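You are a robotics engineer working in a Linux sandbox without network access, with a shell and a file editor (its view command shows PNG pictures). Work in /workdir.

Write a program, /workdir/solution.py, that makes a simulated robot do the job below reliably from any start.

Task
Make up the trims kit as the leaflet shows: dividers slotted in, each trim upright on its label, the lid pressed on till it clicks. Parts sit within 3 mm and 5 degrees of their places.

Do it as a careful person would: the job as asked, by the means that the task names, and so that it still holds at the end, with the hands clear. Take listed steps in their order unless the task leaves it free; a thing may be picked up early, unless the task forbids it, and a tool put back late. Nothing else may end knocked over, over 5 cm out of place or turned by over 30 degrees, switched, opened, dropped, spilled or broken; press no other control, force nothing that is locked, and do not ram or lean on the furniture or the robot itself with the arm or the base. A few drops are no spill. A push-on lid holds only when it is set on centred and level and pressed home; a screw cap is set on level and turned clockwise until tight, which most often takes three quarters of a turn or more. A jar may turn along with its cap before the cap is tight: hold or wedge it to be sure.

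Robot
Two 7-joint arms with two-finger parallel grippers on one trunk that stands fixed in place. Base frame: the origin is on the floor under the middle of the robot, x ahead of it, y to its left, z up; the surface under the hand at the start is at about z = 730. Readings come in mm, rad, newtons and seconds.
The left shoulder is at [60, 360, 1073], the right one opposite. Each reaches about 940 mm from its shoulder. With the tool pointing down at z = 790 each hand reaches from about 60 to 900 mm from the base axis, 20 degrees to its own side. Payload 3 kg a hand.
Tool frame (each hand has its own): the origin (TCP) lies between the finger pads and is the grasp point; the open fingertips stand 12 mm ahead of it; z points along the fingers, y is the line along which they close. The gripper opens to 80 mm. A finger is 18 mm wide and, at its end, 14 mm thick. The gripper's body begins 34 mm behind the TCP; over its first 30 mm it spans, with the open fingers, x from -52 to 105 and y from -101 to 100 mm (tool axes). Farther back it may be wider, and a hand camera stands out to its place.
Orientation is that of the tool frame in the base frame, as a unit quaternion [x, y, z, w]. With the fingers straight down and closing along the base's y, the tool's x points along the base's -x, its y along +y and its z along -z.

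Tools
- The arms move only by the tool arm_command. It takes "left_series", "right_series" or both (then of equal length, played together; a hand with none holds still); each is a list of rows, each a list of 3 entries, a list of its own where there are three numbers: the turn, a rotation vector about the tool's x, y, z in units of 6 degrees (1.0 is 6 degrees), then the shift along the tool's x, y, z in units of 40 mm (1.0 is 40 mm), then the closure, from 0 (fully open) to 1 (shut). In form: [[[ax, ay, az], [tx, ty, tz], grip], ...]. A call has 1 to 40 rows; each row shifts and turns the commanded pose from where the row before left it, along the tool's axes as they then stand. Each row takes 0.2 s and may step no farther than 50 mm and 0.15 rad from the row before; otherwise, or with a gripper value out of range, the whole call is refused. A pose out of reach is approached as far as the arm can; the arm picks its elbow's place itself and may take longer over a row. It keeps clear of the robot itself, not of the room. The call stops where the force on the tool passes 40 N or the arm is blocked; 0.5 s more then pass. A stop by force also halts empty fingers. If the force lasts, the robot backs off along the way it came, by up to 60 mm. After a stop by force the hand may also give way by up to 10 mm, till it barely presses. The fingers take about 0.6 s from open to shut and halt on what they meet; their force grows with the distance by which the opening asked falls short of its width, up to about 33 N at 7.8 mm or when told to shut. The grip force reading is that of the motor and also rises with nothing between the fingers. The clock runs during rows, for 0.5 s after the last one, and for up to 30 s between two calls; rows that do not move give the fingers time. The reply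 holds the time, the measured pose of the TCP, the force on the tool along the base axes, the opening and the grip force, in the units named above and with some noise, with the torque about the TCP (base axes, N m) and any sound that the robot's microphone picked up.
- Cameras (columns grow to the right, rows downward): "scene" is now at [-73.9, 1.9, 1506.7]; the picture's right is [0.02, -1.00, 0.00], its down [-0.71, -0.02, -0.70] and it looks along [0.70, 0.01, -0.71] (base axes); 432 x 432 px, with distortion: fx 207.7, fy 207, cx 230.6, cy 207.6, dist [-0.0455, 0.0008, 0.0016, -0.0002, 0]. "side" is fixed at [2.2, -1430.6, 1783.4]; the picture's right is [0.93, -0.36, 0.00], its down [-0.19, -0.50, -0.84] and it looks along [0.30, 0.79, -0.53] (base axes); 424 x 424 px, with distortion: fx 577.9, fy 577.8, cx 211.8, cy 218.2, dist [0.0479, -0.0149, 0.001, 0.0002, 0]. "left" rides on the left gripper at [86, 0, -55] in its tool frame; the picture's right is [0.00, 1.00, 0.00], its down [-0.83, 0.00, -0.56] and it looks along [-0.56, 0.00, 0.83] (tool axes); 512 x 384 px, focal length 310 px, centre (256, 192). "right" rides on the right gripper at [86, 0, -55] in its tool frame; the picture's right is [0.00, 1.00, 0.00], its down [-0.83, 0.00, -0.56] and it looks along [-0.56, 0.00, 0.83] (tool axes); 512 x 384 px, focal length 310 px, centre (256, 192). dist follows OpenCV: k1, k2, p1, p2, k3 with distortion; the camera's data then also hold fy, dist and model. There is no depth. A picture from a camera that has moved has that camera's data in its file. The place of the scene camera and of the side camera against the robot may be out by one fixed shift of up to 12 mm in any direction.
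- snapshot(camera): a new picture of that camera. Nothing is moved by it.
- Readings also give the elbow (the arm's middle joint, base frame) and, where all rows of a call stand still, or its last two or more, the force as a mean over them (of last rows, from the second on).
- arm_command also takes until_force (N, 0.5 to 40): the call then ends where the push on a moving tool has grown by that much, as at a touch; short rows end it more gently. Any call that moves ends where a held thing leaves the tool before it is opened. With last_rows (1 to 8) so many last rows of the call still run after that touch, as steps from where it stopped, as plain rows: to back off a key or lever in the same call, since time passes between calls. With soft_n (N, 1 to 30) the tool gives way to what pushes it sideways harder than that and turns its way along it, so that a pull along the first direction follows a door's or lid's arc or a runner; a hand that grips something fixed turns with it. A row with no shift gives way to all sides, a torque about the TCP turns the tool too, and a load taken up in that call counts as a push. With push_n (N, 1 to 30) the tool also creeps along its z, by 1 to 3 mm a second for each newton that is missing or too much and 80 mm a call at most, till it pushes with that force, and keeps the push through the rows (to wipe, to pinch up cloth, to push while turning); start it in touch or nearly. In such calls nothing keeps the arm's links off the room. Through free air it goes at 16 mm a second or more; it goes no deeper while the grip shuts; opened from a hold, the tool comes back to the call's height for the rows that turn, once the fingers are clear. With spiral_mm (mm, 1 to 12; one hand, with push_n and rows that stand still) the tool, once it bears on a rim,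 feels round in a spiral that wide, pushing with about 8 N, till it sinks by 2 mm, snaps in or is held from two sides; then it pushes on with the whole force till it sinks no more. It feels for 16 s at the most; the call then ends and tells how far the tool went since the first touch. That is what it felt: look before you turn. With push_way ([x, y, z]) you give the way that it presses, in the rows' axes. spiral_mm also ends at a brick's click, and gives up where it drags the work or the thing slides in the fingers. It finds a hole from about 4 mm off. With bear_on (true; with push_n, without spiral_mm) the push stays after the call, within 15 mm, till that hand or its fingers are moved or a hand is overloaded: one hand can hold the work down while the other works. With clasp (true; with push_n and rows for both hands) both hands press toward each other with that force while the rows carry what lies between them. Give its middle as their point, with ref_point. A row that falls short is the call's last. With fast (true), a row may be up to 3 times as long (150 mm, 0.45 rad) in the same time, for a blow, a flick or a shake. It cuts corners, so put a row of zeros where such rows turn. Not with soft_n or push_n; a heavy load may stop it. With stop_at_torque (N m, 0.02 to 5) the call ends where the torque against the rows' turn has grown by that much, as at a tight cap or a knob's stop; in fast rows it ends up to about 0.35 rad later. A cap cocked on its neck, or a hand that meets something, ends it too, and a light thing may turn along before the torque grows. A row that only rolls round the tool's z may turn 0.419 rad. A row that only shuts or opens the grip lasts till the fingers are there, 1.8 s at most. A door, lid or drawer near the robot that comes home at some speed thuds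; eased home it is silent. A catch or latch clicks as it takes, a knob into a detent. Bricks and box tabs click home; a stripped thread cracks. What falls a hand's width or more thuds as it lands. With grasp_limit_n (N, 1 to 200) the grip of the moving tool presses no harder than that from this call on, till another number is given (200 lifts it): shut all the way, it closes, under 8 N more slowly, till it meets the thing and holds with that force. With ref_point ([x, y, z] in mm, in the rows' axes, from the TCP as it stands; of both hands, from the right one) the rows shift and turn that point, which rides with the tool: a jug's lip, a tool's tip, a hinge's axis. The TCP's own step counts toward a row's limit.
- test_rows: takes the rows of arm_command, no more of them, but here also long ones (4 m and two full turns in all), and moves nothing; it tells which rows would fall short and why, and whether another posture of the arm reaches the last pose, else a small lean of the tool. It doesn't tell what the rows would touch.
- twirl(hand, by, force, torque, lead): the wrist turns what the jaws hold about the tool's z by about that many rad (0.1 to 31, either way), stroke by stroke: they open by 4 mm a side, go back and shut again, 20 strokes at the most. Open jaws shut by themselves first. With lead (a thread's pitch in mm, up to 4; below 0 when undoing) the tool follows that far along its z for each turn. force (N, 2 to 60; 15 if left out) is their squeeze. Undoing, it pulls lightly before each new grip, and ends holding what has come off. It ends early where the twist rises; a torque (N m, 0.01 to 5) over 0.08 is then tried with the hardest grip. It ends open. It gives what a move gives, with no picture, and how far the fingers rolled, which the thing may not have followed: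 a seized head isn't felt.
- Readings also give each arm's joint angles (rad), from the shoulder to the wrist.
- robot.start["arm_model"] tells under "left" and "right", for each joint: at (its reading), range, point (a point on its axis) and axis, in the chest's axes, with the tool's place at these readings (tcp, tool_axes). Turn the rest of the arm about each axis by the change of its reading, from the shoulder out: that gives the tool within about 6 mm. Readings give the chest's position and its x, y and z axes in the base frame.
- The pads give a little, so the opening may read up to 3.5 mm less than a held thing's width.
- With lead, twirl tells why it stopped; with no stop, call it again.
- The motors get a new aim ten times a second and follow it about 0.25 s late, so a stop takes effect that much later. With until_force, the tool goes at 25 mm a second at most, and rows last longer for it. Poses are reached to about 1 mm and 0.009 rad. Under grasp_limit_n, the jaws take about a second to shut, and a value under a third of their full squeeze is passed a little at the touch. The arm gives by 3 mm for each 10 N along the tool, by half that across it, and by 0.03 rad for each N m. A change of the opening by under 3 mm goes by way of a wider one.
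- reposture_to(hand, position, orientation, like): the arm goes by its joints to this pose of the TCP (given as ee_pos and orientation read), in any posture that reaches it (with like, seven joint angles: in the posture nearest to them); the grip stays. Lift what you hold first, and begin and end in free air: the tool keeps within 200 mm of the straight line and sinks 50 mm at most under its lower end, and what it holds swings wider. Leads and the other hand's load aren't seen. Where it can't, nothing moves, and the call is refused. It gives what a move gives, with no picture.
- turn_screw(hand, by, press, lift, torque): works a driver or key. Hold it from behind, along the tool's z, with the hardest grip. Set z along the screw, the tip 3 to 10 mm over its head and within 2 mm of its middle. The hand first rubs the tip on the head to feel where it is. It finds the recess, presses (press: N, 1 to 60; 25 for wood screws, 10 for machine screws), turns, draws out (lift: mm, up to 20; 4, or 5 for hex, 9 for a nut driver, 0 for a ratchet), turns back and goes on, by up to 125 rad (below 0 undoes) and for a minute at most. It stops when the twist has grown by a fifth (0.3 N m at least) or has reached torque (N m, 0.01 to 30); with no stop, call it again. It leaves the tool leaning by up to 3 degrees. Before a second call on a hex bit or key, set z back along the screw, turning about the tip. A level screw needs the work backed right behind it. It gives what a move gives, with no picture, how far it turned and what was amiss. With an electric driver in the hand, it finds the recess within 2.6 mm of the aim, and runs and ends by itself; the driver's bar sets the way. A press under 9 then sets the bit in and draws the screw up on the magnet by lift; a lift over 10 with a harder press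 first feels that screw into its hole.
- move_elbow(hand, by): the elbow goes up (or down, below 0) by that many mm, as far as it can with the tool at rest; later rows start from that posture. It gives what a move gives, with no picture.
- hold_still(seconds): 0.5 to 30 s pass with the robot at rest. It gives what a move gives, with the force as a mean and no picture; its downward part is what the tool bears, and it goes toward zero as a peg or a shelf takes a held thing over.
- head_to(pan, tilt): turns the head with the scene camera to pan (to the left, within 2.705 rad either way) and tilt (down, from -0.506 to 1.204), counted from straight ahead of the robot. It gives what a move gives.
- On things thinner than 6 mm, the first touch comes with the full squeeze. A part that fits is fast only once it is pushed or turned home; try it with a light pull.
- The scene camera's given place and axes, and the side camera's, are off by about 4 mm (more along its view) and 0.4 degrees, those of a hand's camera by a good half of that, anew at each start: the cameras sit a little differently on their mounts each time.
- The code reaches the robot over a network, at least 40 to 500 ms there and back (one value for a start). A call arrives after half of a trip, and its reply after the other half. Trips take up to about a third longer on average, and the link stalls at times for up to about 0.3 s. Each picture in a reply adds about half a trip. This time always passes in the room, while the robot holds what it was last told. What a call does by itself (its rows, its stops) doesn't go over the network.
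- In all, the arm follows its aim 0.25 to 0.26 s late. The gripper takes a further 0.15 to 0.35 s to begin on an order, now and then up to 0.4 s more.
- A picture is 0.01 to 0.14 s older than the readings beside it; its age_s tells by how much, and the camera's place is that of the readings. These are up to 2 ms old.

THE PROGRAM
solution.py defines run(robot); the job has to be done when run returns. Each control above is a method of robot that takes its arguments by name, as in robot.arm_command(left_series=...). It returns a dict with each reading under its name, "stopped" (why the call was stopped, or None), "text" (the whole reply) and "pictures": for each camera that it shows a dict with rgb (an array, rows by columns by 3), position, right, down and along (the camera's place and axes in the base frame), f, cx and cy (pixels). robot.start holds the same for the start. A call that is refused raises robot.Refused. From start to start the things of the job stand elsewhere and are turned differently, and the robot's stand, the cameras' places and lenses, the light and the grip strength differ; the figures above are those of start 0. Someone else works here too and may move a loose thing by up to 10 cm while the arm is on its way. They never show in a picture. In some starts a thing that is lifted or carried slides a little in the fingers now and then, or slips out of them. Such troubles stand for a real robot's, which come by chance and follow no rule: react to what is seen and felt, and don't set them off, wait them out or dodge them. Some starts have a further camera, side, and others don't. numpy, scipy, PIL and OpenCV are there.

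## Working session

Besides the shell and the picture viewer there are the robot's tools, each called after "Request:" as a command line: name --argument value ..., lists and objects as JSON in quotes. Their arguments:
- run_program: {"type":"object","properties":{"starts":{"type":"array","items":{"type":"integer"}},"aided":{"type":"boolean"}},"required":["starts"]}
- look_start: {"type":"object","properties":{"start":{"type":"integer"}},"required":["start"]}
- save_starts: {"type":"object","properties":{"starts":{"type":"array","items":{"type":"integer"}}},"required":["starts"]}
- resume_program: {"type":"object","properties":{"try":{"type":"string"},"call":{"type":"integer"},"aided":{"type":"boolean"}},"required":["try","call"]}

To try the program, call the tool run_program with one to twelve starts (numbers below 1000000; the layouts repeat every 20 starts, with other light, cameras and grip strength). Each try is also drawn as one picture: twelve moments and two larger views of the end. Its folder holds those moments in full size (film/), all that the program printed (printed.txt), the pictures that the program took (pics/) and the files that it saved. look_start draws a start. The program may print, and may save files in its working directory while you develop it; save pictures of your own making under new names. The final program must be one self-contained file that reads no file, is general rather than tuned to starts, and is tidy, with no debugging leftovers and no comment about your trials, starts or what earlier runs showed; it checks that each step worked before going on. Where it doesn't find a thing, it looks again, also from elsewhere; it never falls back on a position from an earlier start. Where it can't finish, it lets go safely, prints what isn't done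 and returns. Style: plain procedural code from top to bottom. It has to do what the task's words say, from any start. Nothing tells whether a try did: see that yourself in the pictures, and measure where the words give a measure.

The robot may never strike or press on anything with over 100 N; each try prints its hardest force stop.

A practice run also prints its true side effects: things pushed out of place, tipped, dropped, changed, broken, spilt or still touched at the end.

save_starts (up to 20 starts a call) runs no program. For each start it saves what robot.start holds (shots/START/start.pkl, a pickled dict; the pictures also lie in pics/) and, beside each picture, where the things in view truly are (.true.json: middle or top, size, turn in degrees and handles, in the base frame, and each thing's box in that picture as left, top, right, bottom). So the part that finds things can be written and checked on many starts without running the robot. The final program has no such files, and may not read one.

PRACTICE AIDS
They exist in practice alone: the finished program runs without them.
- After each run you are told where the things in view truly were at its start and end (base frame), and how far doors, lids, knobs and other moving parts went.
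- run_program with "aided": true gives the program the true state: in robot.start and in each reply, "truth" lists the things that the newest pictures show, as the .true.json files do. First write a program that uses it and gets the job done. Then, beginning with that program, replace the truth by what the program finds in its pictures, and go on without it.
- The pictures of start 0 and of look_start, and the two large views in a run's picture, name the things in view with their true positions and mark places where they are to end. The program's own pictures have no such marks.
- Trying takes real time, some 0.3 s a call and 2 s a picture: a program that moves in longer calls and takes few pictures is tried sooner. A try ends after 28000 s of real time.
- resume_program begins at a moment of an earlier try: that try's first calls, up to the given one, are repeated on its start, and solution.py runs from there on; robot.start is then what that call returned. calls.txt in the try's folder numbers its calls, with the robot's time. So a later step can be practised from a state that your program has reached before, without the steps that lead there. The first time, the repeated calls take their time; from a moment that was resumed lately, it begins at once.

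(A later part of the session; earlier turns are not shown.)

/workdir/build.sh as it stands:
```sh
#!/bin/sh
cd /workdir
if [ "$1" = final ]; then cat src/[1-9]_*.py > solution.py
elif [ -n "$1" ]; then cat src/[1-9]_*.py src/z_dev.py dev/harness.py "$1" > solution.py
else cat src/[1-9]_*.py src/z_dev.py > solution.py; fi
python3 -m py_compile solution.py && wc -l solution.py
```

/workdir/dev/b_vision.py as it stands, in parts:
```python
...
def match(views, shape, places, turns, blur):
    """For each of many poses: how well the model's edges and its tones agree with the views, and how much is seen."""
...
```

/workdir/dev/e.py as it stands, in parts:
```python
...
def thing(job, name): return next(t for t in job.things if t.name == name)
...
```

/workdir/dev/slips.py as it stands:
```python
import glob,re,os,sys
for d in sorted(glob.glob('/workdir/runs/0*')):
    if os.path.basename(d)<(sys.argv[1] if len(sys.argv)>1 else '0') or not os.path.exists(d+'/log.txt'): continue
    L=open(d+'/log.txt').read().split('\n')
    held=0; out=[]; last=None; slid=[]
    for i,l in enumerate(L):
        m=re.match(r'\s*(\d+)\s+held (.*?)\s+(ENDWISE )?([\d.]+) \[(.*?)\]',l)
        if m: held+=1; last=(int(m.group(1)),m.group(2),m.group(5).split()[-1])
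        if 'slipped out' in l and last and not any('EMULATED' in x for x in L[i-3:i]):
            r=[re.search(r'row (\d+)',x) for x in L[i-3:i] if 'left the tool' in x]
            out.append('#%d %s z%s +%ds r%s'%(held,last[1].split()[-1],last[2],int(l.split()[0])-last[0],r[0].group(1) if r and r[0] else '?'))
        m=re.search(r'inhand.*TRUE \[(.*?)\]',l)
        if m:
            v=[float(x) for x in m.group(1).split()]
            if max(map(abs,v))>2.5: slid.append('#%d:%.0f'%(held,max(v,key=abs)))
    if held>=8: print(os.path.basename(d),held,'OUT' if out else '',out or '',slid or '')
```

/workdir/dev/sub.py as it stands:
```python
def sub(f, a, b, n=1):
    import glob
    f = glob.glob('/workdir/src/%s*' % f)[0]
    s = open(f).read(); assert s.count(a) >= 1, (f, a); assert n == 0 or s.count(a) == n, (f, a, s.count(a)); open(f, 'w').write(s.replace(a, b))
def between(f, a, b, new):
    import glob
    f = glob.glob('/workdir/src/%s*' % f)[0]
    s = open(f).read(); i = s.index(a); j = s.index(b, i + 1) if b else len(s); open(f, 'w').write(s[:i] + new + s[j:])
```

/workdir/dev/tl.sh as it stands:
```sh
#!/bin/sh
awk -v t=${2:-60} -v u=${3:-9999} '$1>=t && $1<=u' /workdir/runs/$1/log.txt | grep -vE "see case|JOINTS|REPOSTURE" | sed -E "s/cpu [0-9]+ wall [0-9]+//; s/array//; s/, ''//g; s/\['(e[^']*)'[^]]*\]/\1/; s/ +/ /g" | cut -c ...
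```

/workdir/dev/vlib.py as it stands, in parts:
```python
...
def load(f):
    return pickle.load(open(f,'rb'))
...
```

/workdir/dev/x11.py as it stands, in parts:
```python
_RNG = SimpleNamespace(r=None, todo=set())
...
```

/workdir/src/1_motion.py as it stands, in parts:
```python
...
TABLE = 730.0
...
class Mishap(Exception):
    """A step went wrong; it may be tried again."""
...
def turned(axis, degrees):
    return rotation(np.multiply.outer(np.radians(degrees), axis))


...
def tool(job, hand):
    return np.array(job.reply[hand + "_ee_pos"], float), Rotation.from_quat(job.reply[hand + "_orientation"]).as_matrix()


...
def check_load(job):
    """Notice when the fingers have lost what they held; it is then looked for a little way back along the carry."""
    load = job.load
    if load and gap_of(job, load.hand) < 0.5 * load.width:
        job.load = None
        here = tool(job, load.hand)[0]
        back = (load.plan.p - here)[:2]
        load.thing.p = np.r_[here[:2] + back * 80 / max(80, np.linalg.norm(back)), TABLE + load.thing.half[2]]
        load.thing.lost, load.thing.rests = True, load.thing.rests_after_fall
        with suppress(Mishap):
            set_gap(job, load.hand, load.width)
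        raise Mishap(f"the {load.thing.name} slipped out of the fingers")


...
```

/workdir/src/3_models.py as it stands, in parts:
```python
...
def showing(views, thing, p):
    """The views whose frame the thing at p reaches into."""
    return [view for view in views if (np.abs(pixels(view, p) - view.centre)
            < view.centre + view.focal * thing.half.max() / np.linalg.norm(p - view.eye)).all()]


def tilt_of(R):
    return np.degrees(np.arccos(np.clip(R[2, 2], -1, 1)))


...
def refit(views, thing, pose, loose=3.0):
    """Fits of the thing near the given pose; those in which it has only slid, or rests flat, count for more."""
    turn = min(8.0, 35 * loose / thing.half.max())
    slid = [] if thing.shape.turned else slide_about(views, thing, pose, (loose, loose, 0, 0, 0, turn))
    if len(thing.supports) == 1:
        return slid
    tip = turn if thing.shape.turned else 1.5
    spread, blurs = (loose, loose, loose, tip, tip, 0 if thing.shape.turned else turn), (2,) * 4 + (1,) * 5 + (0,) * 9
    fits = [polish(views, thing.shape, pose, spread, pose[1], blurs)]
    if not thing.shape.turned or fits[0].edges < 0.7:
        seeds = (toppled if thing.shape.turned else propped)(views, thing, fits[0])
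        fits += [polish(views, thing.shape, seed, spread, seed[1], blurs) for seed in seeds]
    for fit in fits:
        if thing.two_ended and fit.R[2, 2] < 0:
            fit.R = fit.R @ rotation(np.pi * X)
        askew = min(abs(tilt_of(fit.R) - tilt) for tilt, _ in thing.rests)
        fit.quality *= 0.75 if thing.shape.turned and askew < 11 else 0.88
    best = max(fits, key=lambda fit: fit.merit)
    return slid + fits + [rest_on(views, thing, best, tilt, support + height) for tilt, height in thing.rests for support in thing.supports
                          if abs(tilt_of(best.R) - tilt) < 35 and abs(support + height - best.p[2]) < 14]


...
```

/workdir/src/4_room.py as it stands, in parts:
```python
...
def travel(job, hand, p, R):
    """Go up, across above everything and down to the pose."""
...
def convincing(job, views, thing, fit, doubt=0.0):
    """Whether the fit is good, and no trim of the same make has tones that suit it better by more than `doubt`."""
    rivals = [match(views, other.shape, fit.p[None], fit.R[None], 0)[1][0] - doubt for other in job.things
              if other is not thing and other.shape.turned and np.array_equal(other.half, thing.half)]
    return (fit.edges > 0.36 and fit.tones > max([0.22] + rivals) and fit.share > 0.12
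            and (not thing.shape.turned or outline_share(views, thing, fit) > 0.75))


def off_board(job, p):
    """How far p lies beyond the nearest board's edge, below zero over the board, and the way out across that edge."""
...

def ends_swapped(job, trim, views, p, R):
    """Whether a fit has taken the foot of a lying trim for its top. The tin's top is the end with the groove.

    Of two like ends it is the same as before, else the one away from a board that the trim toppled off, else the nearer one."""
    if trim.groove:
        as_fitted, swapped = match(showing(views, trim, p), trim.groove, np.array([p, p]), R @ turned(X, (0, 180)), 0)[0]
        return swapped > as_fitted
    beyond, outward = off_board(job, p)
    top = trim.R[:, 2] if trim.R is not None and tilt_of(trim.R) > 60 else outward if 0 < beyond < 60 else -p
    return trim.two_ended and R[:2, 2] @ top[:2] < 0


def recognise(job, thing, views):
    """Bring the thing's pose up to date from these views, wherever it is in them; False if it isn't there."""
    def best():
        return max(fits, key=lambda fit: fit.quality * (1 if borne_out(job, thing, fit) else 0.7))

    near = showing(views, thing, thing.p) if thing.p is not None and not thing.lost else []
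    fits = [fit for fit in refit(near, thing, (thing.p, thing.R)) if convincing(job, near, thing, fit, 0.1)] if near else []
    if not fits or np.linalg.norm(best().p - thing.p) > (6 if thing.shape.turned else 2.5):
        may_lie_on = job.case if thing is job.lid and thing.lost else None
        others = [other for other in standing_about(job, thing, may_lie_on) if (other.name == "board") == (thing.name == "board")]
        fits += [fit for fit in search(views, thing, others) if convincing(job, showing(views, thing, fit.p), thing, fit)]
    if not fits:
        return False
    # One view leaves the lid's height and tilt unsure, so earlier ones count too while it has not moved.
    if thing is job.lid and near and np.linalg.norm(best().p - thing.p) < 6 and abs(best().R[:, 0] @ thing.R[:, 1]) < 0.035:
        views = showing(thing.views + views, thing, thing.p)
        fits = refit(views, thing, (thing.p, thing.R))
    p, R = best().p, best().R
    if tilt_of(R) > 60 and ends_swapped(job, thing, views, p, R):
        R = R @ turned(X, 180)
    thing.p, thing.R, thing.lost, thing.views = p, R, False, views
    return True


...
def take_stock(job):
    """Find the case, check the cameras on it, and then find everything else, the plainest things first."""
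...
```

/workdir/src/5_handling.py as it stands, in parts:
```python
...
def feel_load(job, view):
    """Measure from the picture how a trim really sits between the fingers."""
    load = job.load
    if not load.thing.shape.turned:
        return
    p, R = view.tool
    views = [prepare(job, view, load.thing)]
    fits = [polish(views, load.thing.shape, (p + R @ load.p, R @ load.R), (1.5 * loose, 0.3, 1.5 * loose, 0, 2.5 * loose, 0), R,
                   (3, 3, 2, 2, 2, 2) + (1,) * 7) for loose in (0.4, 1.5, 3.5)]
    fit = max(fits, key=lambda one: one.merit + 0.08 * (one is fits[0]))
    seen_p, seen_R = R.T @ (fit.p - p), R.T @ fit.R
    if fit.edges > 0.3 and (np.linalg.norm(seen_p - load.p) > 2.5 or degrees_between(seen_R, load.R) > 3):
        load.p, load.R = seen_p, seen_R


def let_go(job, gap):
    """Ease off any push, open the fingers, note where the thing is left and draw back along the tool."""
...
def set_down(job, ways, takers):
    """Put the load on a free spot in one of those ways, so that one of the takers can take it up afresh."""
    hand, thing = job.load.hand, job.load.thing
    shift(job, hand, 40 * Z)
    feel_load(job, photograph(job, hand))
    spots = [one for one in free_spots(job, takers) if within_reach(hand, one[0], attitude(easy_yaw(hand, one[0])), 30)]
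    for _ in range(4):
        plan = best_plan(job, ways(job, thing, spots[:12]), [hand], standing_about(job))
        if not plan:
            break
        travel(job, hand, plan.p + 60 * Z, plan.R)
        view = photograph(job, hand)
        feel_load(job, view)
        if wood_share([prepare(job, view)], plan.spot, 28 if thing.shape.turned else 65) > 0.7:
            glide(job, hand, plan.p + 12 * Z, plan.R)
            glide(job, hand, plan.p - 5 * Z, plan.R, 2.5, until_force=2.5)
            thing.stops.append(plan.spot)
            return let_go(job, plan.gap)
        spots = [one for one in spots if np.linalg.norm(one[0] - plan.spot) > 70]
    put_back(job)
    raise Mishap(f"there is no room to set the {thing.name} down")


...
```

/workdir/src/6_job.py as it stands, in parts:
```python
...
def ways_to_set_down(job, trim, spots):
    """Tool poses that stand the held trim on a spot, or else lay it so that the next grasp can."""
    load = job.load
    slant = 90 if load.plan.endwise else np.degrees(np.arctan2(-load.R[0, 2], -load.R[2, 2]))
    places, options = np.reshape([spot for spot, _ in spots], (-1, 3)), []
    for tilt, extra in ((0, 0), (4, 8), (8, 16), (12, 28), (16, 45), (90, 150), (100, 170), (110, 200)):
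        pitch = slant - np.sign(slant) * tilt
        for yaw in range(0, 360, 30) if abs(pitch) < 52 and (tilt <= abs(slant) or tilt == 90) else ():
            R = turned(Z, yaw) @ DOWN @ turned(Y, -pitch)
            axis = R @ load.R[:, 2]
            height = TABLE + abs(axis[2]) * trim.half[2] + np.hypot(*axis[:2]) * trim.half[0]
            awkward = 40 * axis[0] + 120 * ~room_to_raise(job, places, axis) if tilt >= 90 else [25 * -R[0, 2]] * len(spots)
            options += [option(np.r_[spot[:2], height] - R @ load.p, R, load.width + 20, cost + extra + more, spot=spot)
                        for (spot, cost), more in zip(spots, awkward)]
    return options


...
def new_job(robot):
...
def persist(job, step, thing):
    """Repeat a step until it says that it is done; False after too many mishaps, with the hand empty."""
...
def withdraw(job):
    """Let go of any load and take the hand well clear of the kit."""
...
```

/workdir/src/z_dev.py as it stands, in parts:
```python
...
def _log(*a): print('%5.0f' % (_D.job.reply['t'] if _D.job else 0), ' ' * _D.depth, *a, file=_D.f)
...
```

View /workdir/v/m1.png

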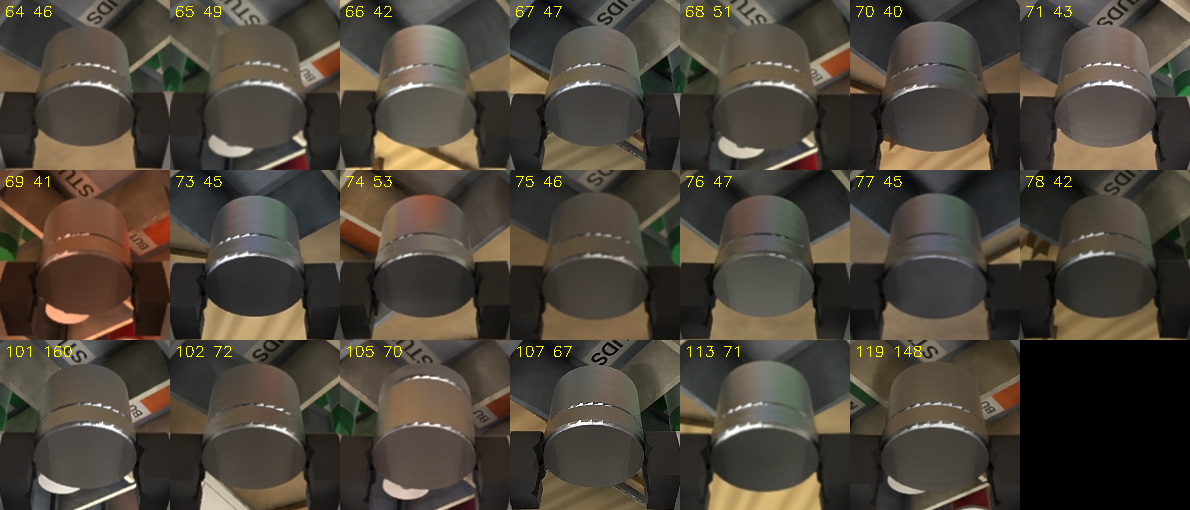

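```bash
cd /workdir; python3 - <<'E'
import sys; sys.path.insert(0,'dev')
from sub import *
sub('4_','''    """Whether the fit is good, and no trim of the same make has tones that suit it better by more than `doubt`."""''',
'''    """Whether the fit is good, and no trim of the same make has tones that suit it better; `doubt` is what its tones may fall short."""''')
sub('4_','fit.tones > max([0.22] + rivals)','fit.tones > max([0.22 - doubt * fit.edges] + rivals)')
between('4_','def ends_swapped','def recognise','''def groove_at_top(views, tin, p, R):
    """By how much more the views show the tin's groove near its top than near its foot."""
    return np.subtract(*match(showing(views, tin, p), tin.groove, np.array([p, p]), R @ turned(X, (0, 180)), 0)[0])


def ends_swapped(job, trim, views, p, R):
    """Whether a fit has taken the trim's foot for its top. A lying tin shows that by its groove, a standing one does not.

    Of two like ends the top is the same as before, else the one away from a board that the trim toppled off, else the nearer one."""
    tilt_before = 0 if trim.R is None else tilt_of(trim.R)
    if trim.groove:
        return groove_at_top(views, trim, p, R) < 0 if tilt_of(R) > 60 else tilt_before > 135
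    beyond, outward = off_board(job, p)
    top = trim.R[:, 2] if tilt_before > 60 else outward if 0 < beyond < 60 else -p
    return trim.two_ended and tilt_of(R) > 60 and R[:2, 2] @ top[:2] < 0


''')
sub('4_','''    if tilt_of(R) > 60 and ends_swapped(job, thing, views, p, R):''','''    if thing.shape.turned and ends_swapped(job, thing, views, p, R):''')
sub('3_','if thing.two_ended and fit.R[2, 2] < 0:','if tilt_of(fit.R) > (90 if thing.two_ended else 135 if thing.groove else 180):')
sub('1_','''        here = tool(job, load.hand)[0]
        back = (load.plan.p - here)[:2]
        load.thing.p = np.r_[here[:2] + back * 80 / max(80, np.linalg.norm(back)), TABLE + load.thing.half[2]]
        load.thing.lost, load.thing.rests = True, load.thing.rests_after_fall
''','''        (here, R), thing = tool(job, load.hand), load.thing
        back = (load.plan.p - here)[:2]
        thing.p = np.r_[here[:2] + back * 80 / max(80, np.linalg.norm(back)), TABLE + thing.half[2]]
        thing.R, thing.rests, thing.lost = R @ load.R, thing.rests_after_fall, True
''')
sub('1_','raise Mishap(f"the {load.thing.name} slipped','raise Mishap(f"the {thing.name} slipped')
sub('5_','''        load.p, load.R = seen_p, seen_R
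''','''        load.p, load.R = seen_p, seen_R
    if load.thing.groove and load.plan.direct and groove_at_top(views, load.thing, fit.p, fit.R) < -0.15:
        load.R = load.R @ turned(X, 180)
''')
sub('5_','travel(job, hand, plan.p + 60 * Z, plan.R)','travel(job, hand, plan.p + 25 * Z - 45 * plan.R[:, 2], plan.R)')
sub('6_','(100, 170), (110, 200)):','(100, 170), (110, 200), (180, 400)):')
sub('6_','(tilt <= abs(slant) or tilt == 90)','(tilt <= abs(slant) or tilt % 90 == 0)')
E
dev/tl.sh 039_start119 660 830 | grep -vE "^ *[0-9]* (stop)" | cut -c1-140
```

```text
 680 see red spool [113, 114] True [808. -1.9 744. ] tilt 90 yaw -79.4 e0.58 t0.60 s2.83 ERR [-1. 0.1 0. ] tilt 90 yaw 10.0
 680 plan 184 None
 680 FIND_AGAIN red spool 
 687 see red spool [125] True [808.1 -1.5 744. ] tilt 90 yaw -79.2 e0.75 t0.63 s0.65 ERR [-0.9 0.5 0. ] tilt 90 yaw 10.0
 687 plan 184 None
 687 SLIDE_CASE red spool 
 687 plan 24 ('right', ([ 632.6, -159.4, 789. ]), 'lean 0 gap 18 cost 9')
 692 plan 24 ('right', ([ 632.6, -159.3, 789. ]), 'lean 0 gap 18 cost 9')
 706 PRINT no hand can get at the red spool; trying again
 706 PLACE_TRIM red spool 
 708 off red spool [128] None ERR [-136.9 -149.5 11. ] tilt 90 yaw 10.0
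 708 FIND_AGAIN red spool 
 711 see red spool [129] True [808.7 -1.8 744. ] tilt 90 yaw 100.0 e0.68 t0.63 s0.65 ERR [-0.3 0.2 0. ] tilt 90 yaw 10.0
 711 plan 184 ('right', ([804.7, -2.5, 750.9]), 'lean 30 gap 54 cost 304', 'endwise')
 719 see red spool [130] True [808.3 -1.8 744. ] tilt 90 yaw -80.2 e0.91 t0.64 s0.36 ERR [-0.7 0.2 0. ] tilt 90 yaw 10.0
 719 plan 184 ('right', ([804.4, -2.5, 750.9]), 'lean 30 gap 54 cost 304', 'endwise')
 730 held red spool ENDWISE 37.9 [0.4 0. 7.8] pitch 21.7
 730 SET_DOWN 
 732 inhand 131 [0.4 0. 7.8] pitch 21.7 SEEN [-0.6 -0.2 0.4] -0.1 m1.12 gap 37.9 TRUE [-0.1 0.1 1.2] tilt 90
 732 plan 144 ('right', ([460. , -89.6, 751.9]), 'lean 0 gap 58 cost 49')
 737 inhand 132 [0.4 0. 7.8] pitch 21.7 SEEN [-0.6 0. 0.3] 0.1 m1.07 gap 37.9 TRUE [ 0.2 -0.1 0.6] tilt 90
 742 let go [460. -89.2 751.8] gap 37.9 -> 58.0 [-0.1, -0.6, 0.1]
 745 PLACE_TRIM red spool 
 745 plan 184 ('right', ([446.4, -89.5, 749.7]), 'lean 45 gap 46 cost 149')
 752 see red spool [133] True [459.5 -89.1 744. ] tilt 90 yaw -0.2 e0.77 t0.39 s0.44 ERR [-0.5 -0.1 0. ] tilt 90 yaw -90.0
 752 plan 184 ('right', ([445.9, -89. , 749.7]), 'lean 45 gap 46 cost 149')
 763 held red spool 26.9 [ 5.1 0. 13.6] pitch 45.3
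 763 SET_DOWN 
 765 inhand 134 [ 5.1 0. 13.6] pitch 45.3 SEEN [ 0.1 0.1 -0.4] -1.2 m1.05 gap 26.9 TRUE [1. 0.5 0.7] tilt 91
 765 plan 864 ('right', ([ 427.2, -151.6, 765.7]), 'lean 33 gap 48 cost -51')
 772 inhand 135 [ 5.1 0. 13.6] pitch 45.3 SEEN [-0.2 0. -0.1] -1.5 m1.06 gap 26.9 TRUE [0.4 0.5 0.4] tilt 12
 776 let go [ 426.3 -150.7 766.3] gap 26.9 -> 48.0 [-0.4, -1.1, 0.9]
 779 PLACE_TRIM red spool 
 779 plan 1584 ('right', ([ 430.5, -148.3, 759.9]), 'lean 2 gap 46 cost 105')
 785 see red spool [136] True [ 425.9 -151.1 749. ] tilt 0 yaw 29.9 e0.86 t0.79 s0.64 ERR [-0.1 -0.1 0. ] tilt 0 yaw 105.0
 785 plan 2496 ('right', ([ 425.9, -151.1, 768.9]), 'lean 0 gap 46 cost 0', 'direct')
 790 see red spool [137] True [ 425.8 -151.1 749. ] tilt 0 yaw 29.9 e0.82 t0.69 s0.64 ERR [-0.2 -0.1 0. ] tilt 0 yaw 105.0
 790 plan 2496 ('right', ([ 425.8, -151.1, 768.9]), 'lean 0 gap 46 cost 0', 'direct')
 801 held red spool 27.6 [-0. -0. 19.5] pitch -0.0
 805 inhand 138 [-0. -0. 19.5] pitch -0.0 SEEN [-0. -0.3 -0.7] 0.4 m1.27 gap 27.6 TRUE [-0.4 -0.2 -0.1] tilt 0
 816 let go [ 672.6 -151.6 775.8] gap 27.6 -> 32.3 [-0.3, 0.1, 0.6]
 820 off red spool [139] [0.9 0.7 0. ] ERR [0.1 0.4 0. ] tilt 0 yaw 132.0
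 820 PLACE_TRIM white spool 
```

```bash
cd /workdir; sed '/^_run = run/,$d' dev/x11.py > dev/x13.py; cat >> dev/x13.py <<'E'
_G = SimpleNamespace(direct=0)
_groove, _grasp = groove_at_top, grasp
def groove_at_top(*a):
    g = _groove(*a); _log('groove %.2f' % g, 'NEGATED' * (_G.direct < 2))
    return -g if _G.direct < 2 else g
def grasp(job, t, plan):
    _G.direct += bool(t.groove and plan.direct)
    return _grasp(job, t, plan)
def run(robot):
    _RNG.r = np.random.default_rng(int(abs(robot.start['left_force'][0] * 1000 + robot.start['left_ee_pos'][0] * 10)))
    _RNG.todo = {'needle tube'}
    job = new_job(robot)
    take_stock(job)
    for i in (4, 0, 2): persist(job, place_trim, job.trims[i])
    withdraw(job)
E
./build.sh dev/x13.py
```

```text
2026 solution.py
```

Request:
run_program --starts '[121,108,110]' --aided true

```text
start 121: the program ran to its end; ended at 657 s after 381 calls; force stops 0; side effects: none; picture: runs/040_start121/film.png
truly, at the start (base frame, mm): trims case middle [678.0, -40.0, 756.0], turned -90.0 degrees; long divider middle [608.0, -355.0, 758.0], turned -90.0 degrees; short divider middle [641.0, -295.0, 758.0], turned -90.0 degrees; short divider middle [671.0, -415.0, 758.0], turned -90.0 degrees; short divider middle [701.0, -295.0, 758.0], turned -90.0 degrees; small white spool middle [477.0, -11.0, 749.0], turned 143.0 degrees; small red spool middle [900.0, 219.0, 744.0], turned 96.0 degrees; small blue spool middle [455.0, 289.0, 749.0], turned -62.0 degrees; needle tube middle [813.0, -42.0, 749.0], turned 152.0 degrees; elastic roll middle [729.0, 438.0, 745.0], turned -57.0 degrees; size label roll middle [793.0, 96.0, 745.0], turned 112.0 degrees; orange button pot middle [690.0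, 196.0, 756.0], turned 93.0 degrees; press stud tin middle [549.0, -106.0, 744.0], turned 76.0 degrees; trims case lid middle [801.0, -355.0, 752.0], turned -90.0 degrees; small pink spool middle [609.0, 284.0, 757.0], turned -87.0 degrees; purple button pot middle [681.0, 355.0, 756.0], turned -87.0 degrees
truly, at the end (base frame, mm): trims case middle [683.0, -42.0, 756.0], turned -88.0 degrees; long divider middle [608.0, -355.0, 758.0], turned -90.0 degrees; short divider middle [641.0, -295.0, 758.0], turned -90.0 degrees; short divider middle [671.0, -415.0, 758.0], turned -90.0 degrees; short divider middle [701.0, -295.0, 758.0], turned -90.0 degrees; small white spool middle [477.0, -11.0, 749.0], turned 143.0 degrees; small red spool middle [715.0, -10.0, 755.0], turned 176.0 degrees; small blue spool middle [455.0, 289.0, 749.0], turned -62.0 degrees; needle tube middle [720.0, -131.0, 755.0], turned -173.0 degrees; elastic roll middle [729.0, 438.0, 745.0], turned -57.0 degrees; size label roll middle [793.0, 96.0, 745.0], turned 112.0 degrees; orange button pot middle [690.0, 196.0, 756.0], turned 93.0 degrees; press stud tin middle [652.0, -134.0, 750.0], turned -56.0 degrees; trims case lid middle [801.0, -355.0, 752.0], turned -90.0 degrees; small pink spool middle [609.0, 284.0, 757.0], turned -87.0 degrees; purple button pot middle [681.0, 355.0, 756.0], turned -87.0 degrees
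emulated slip; trying again

start 108: the program ran to its end; ended at 773 s after 509 calls; force stops 0; side effects: none; picture: runs/040_start108/film.png
truly, at the start (base frame, mm): trims case middle [638.0, -134.0, 756.0], turned -94.0 degrees; long divider middle [558.0, -455.0, 758.0], turned -90.0 degrees; short divider middle [591.0, -395.0, 758.0], turned -90.0 degrees; short divider middle [621.0, -515.0, 758.0], turned -90.0 degrees; short divider middle [651.0, -395.0, 758.0], turned -90.0 degrees; small white spool middle [450.0, -36.0, 749.0], turned -66.0 degrees; small red spool middle [548.0, 128.0, 757.0], turned 157.0 degrees; small blue spool middle [749.0, 116.0, 757.0], turned -76.0 degrees; needle tube middle [737.0, 355.0, 749.0], turned -150.0 degrees; elastic roll middle [428.0, 327.0, 745.0], turned 52.0 degrees; size label roll middle [785.0, -196.0, 745.0], turned -34.0 degrees; orange button pot middle [771.0, 178.0, 756.0], turned 65.0 degrees; press stud tin middle [479.0, -127.0, 744.0], turned -55.0 degrees; trims case lid middle [751.0, -455.0, 752.0], turned -90.0 degrees; small pink spool middle [562.0, 206.0, 757.0], turned -90.0 degrees; purple button pot middle [637.0, 273.0, 756.0], turned -90.0 degrees
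truly, at the end (base frame, mm): trims case middle [637.0, -135.0, 756.0], turned -95.0 degrees; long divider middle [558.0, -455.0, 758.0], turned -90.0 degrees; short divider middle [591.0, -395.0, 758.0], turned -90.0 degrees; short divider middle [621.0, -515.0, 758.0], turned -90.0 degrees; short divider middle [651.0, -395.0, 758.0], turned -90.0 degrees; small white spool middle [450.0, -36.0, 749.0], turned -66.0 degrees; small red spool middle [672.0, -108.0, 755.0], turned 113.0 degrees; small blue spool middle [749.0, 116.0, 757.0], turned -76.0 degrees; needle tube middle [662.0, -229.0, 755.0], turned 146.0 degrees; elastic roll middle [428.0, 327.0, 745.0], turned 52.0 degrees; size label roll middle [785.0, -196.0, 745.0], turned -34.0 degrees; orange button pot middle [771.0, 178.0, 756.0], turned 65.0 degrees; press stud tin middle [595.0, -224.0, 750.0], turned -163.0 degrees; trims case lid middle [751.0, -455.0, 752.0], turned -90.0 degrees; trims kit parts board middle [683.0, -455.0, 740.0], turned -90.0 degrees; purple button pot middle [637.0, 273.0, 756.0], turned -90.0 degrees
the press stud tin slipped out of the fingers; trying again
the press stud tin slipped out of the fingers; trying again
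emulated slip; trying again

start 110: the program ran to its end; ended at 578 s after 329 calls; force stops 0; side effects: none; picture: runs/040_start110/film.png
truly, at the start (base frame, mm): trims case middle [531.0, 1.0, 756.0], turned -19.0 degrees; long divider middle [558.0, -305.0, 758.0], turned -90.0 degrees; short divider middle [591.0, -245.0, 758.0], turned -90.0 degrees; short divider middle [621.0, -365.0, 758.0], turned -90.0 degrees; short divider middle [651.0, -245.0, 758.0], turned -90.0 degrees; small white spool middle [580.0, 512.0, 749.0], turned -173.0 degrees; small red spool middle [779.0, 395.0, 757.0], turned -101.0 degrees; small blue spool middle [785.0, 327.0, 757.0], turned -16.0 degrees; needle tube middle [471.0, 402.0, 749.0], turned 39.0 degrees; elastic roll middle [749.0, 267.0, 753.0], turned 113.0 degrees; size label roll middle [715.0, -87.0, 745.0], turned 164.0 degrees; orange button pot middle [417.0, 234.0, 748.0], turned 89.0 degrees; press stud tin middle [592.0, 239.0, 752.0], turned -122.0 degrees; trims case lid middle [794.0, -430.0, 749.0], turned -107.0 degrees; small pink spool middle [578.0, 359.0, 757.0], turned -90.0 degrees; trims kit parts board middle [683.0, -305.0, 740.0], turned -90.0 degrees
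truly, at the end (base frame, mm): trims case middle [530.0, 0.0, 756.0], turned -19.0 degrees; long divider middle [558.0, -305.0, 758.0], turned -90.0 degrees; short divider middle [591.0, -245.0, 758.0], turned -90.0 degrees; short divider middle [621.0, -365.0, 758.0], turned -90.0 degrees; short divider middle [651.0, -245.0, 758.0], turned -90.0 degrees; small white spool middle [580.0, 512.0, 749.0], turned -173.0 degrees; small red spool middle [512.0, 42.0, 755.0], turned -114.0 degrees; small blue spool middle [785.0, 327.0, 757.0], turned -16.0 degrees; needle tube middle [627.0, 0.0, 755.0], turned -69.0 degrees; elastic roll middle [749.0, 267.0, 753.0], turned 113.0 degrees; size label roll middle [715.0, -87.0, 745.0], turned 164.0 degrees; orange button pot middle [417.0, 234.0, 748.0], turned 89.0 degrees; press stud tin middle [606.0, -61.0, 750.0], turned 128.0 degrees; trims case lid middle [794.0, -430.0, 749.0], turned -107.0 degrees; small pink spool middle [578.0, 359.0, 757.0], turned -90.0 degrees; purple button pot middle [653.0, 427.0, 756.0], turned -90.0 degrees
the press stud tin slipped out of the fingers; trying again
emulated slip; trying again
```

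```bash
cd /workdir; for r in 121 108 110; do echo == $r; dev/tl.sh 040_start$r 70 | grep -E "held|PRINT|groove|STATE| off " | sed -E 's/\[[^]]*\]//g; s/ +/ /g' | cut -c1-70 | paste -sd'|' | sed 's/press stud //g; s/needle //g'; done; python3 dev/slips.py 040
```

```text
== 121
 106 held tin 32.3 pitch 0.0| 109 groove 0.37 NEGATED| 111 groove -0.38 NEGATED| 114 groove -0.40 NEGATED| 138 held tin 33.0 pitch 135.1| 159 groove -0.52 NEGATED| 163 groove 0.68 NEGATED| 174 held tin 32.6 pitch 44.8| 214 held tin 31.4 pitch 0.2| 218 groove -0.38 | 221 groove 0.50 | 224 groove 0.49 | 248 held tin 32.5 pitch 134.9| 269 groove 0.87 | 273 groove 0.67 | 283 held tin 32.6 pitch 45.0| 326 held tin 32.5 pitch -0.0| 331 groove 0.20 | 345 off tin ERR tilt 0 yaw -56.0| 363 off tin ERR tilt 0 yaw -56.0| 380 held tube 23.3 pitch -9.9| 416 held tube 22.8 pitch -0.0| 426 STATE 51 tube tilt 88 yaw 156.0| 426 PRINT emulated slip; trying again| 430 off tube None ERR tilt 88 yaw 156.0| 459 held tube 23.0 pitch 44.7| 509 held tube 22.9 pitch 0.0| 528 off tube ERR tilt 0 yaw -173.0| 551 held red spool 26.7 pitch -134.7| 590 held red spool 26.8 pitch 44.8| 633 held red spool 26.6 pitch 0.1| 652 off red spool ERR tilt 0 yaw 176.0
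== 108
 116 held tin 31.9 pitch 0.2| 120 groove 0.26 NEGATED| 122 groove -0.28 NEGATED| 126 groove -0.36 NEGATED| 172 held tin 32.7 pitch 135.0| 175 PRINT the tin slipped out of the fingers; trying again| 178 off tin None ERR tilt 0 yaw -99.0| 198 held tin 32.5 pitch 135.0| 220 groove 0.70 NEGATED| 225 groove 0.76 NEGATED| 238 held tin 32.1 pitch 45.3| 278 held tin 31.2 pitch -0.1| 280 groove -0.51 | 280 REPLY | 292 PRINT the tin slipped out of the fingers; trying again| 312 off tin None ERR tilt 180 yaw 66.0| 352 held tin 32.4 pitch 134.9| 375 groove 0.70 | 394 groove -0.66 | 406 held tin 32.8 pitch 37.7| 460 held tin 32.6 pitch -0.2| 464 groove 0.28 | 479 off tin ERR tilt 0 yaw -163.0| 502 held tube 23.0 pitch -0.3| 548 held tube 22.9 pitch -0.3| 559 STATE 56 tube tilt 180 yaw 130.0| 559 PRINT emulated slip; trying again| 564 off tube None ERR tilt 180 yaw 130.0| 587 held tube 20.4 pitch 134.8| 637 held tube 22.8 pitch 45.1| 705 held tube 22.8 pitch 0.0| 725 off tube ERR tilt 0 yaw 146.0| 747 held red spool 26.5 pitch 0.2| 768 off red spool ERR tilt 0 yaw 113.0
== 110
 115 held tin 32.4 pitch 0.1| 120 groove 0.38 NEGATED| 122 groove -0.40 NEGATED| 126 groove -0.42 NEGATED| 151 held tin 32.7 pitch 134.9| 172 groove 0.56 NEGATED| 177 groove 0.67 NEGATED| 188 held tin 32.7 pitch 45.1| 233 held tin 31.6 pitch -0.0| 237 groove -0.57 | 239 groove 0.51 | 244 groove 0.52 | 269 held tin 32.4 pitch 135.0| 290 groove 0.80 | 295 groove 0.63 | 306 held tin 33.3 pitch 44.7| 308 REPLY | 317 PRINT the tin slipped out of the fingers; trying again| 321 off tin None ERR tilt 0 yaw 65.0| 353 held tin 32.7 pitch 0.2| 358 groove 0.27 | 373 off tin ERR tilt 0 yaw 128.0| 396 held tube 23.0 pitch -0.4| 407 STATE 47 tube tilt 88 yaw -20.0| 407 PRINT emulated slip; trying again| 411 off tube None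 ERR tilt 88 yaw -20.0| 432 held tube 22.8 pitch -90.2| 469 held tube 23.0 pitch 45.0| 514 held tube 23.1 pitch 0.1| 533 off tube ERR tilt 0 yaw -69.0| 553 held red spool 27.2 pitch -0.0| 574 off red spool ERR tilt 0 yaw -114.0
040_start108 14 OUT ['#2 tin z8.6 +3s r?', '#5 tin z20.2 +14s r9'] ['#3:6', '#11:4']
040_start110 12 OUT ['#6 tin z6.4 +11s r26'] ['#5:3']
040_start121 14   
```

```bash
cd /workdir; cp -r src backup/src_040; ./build.sh
```

```text
1937 solution.py
```

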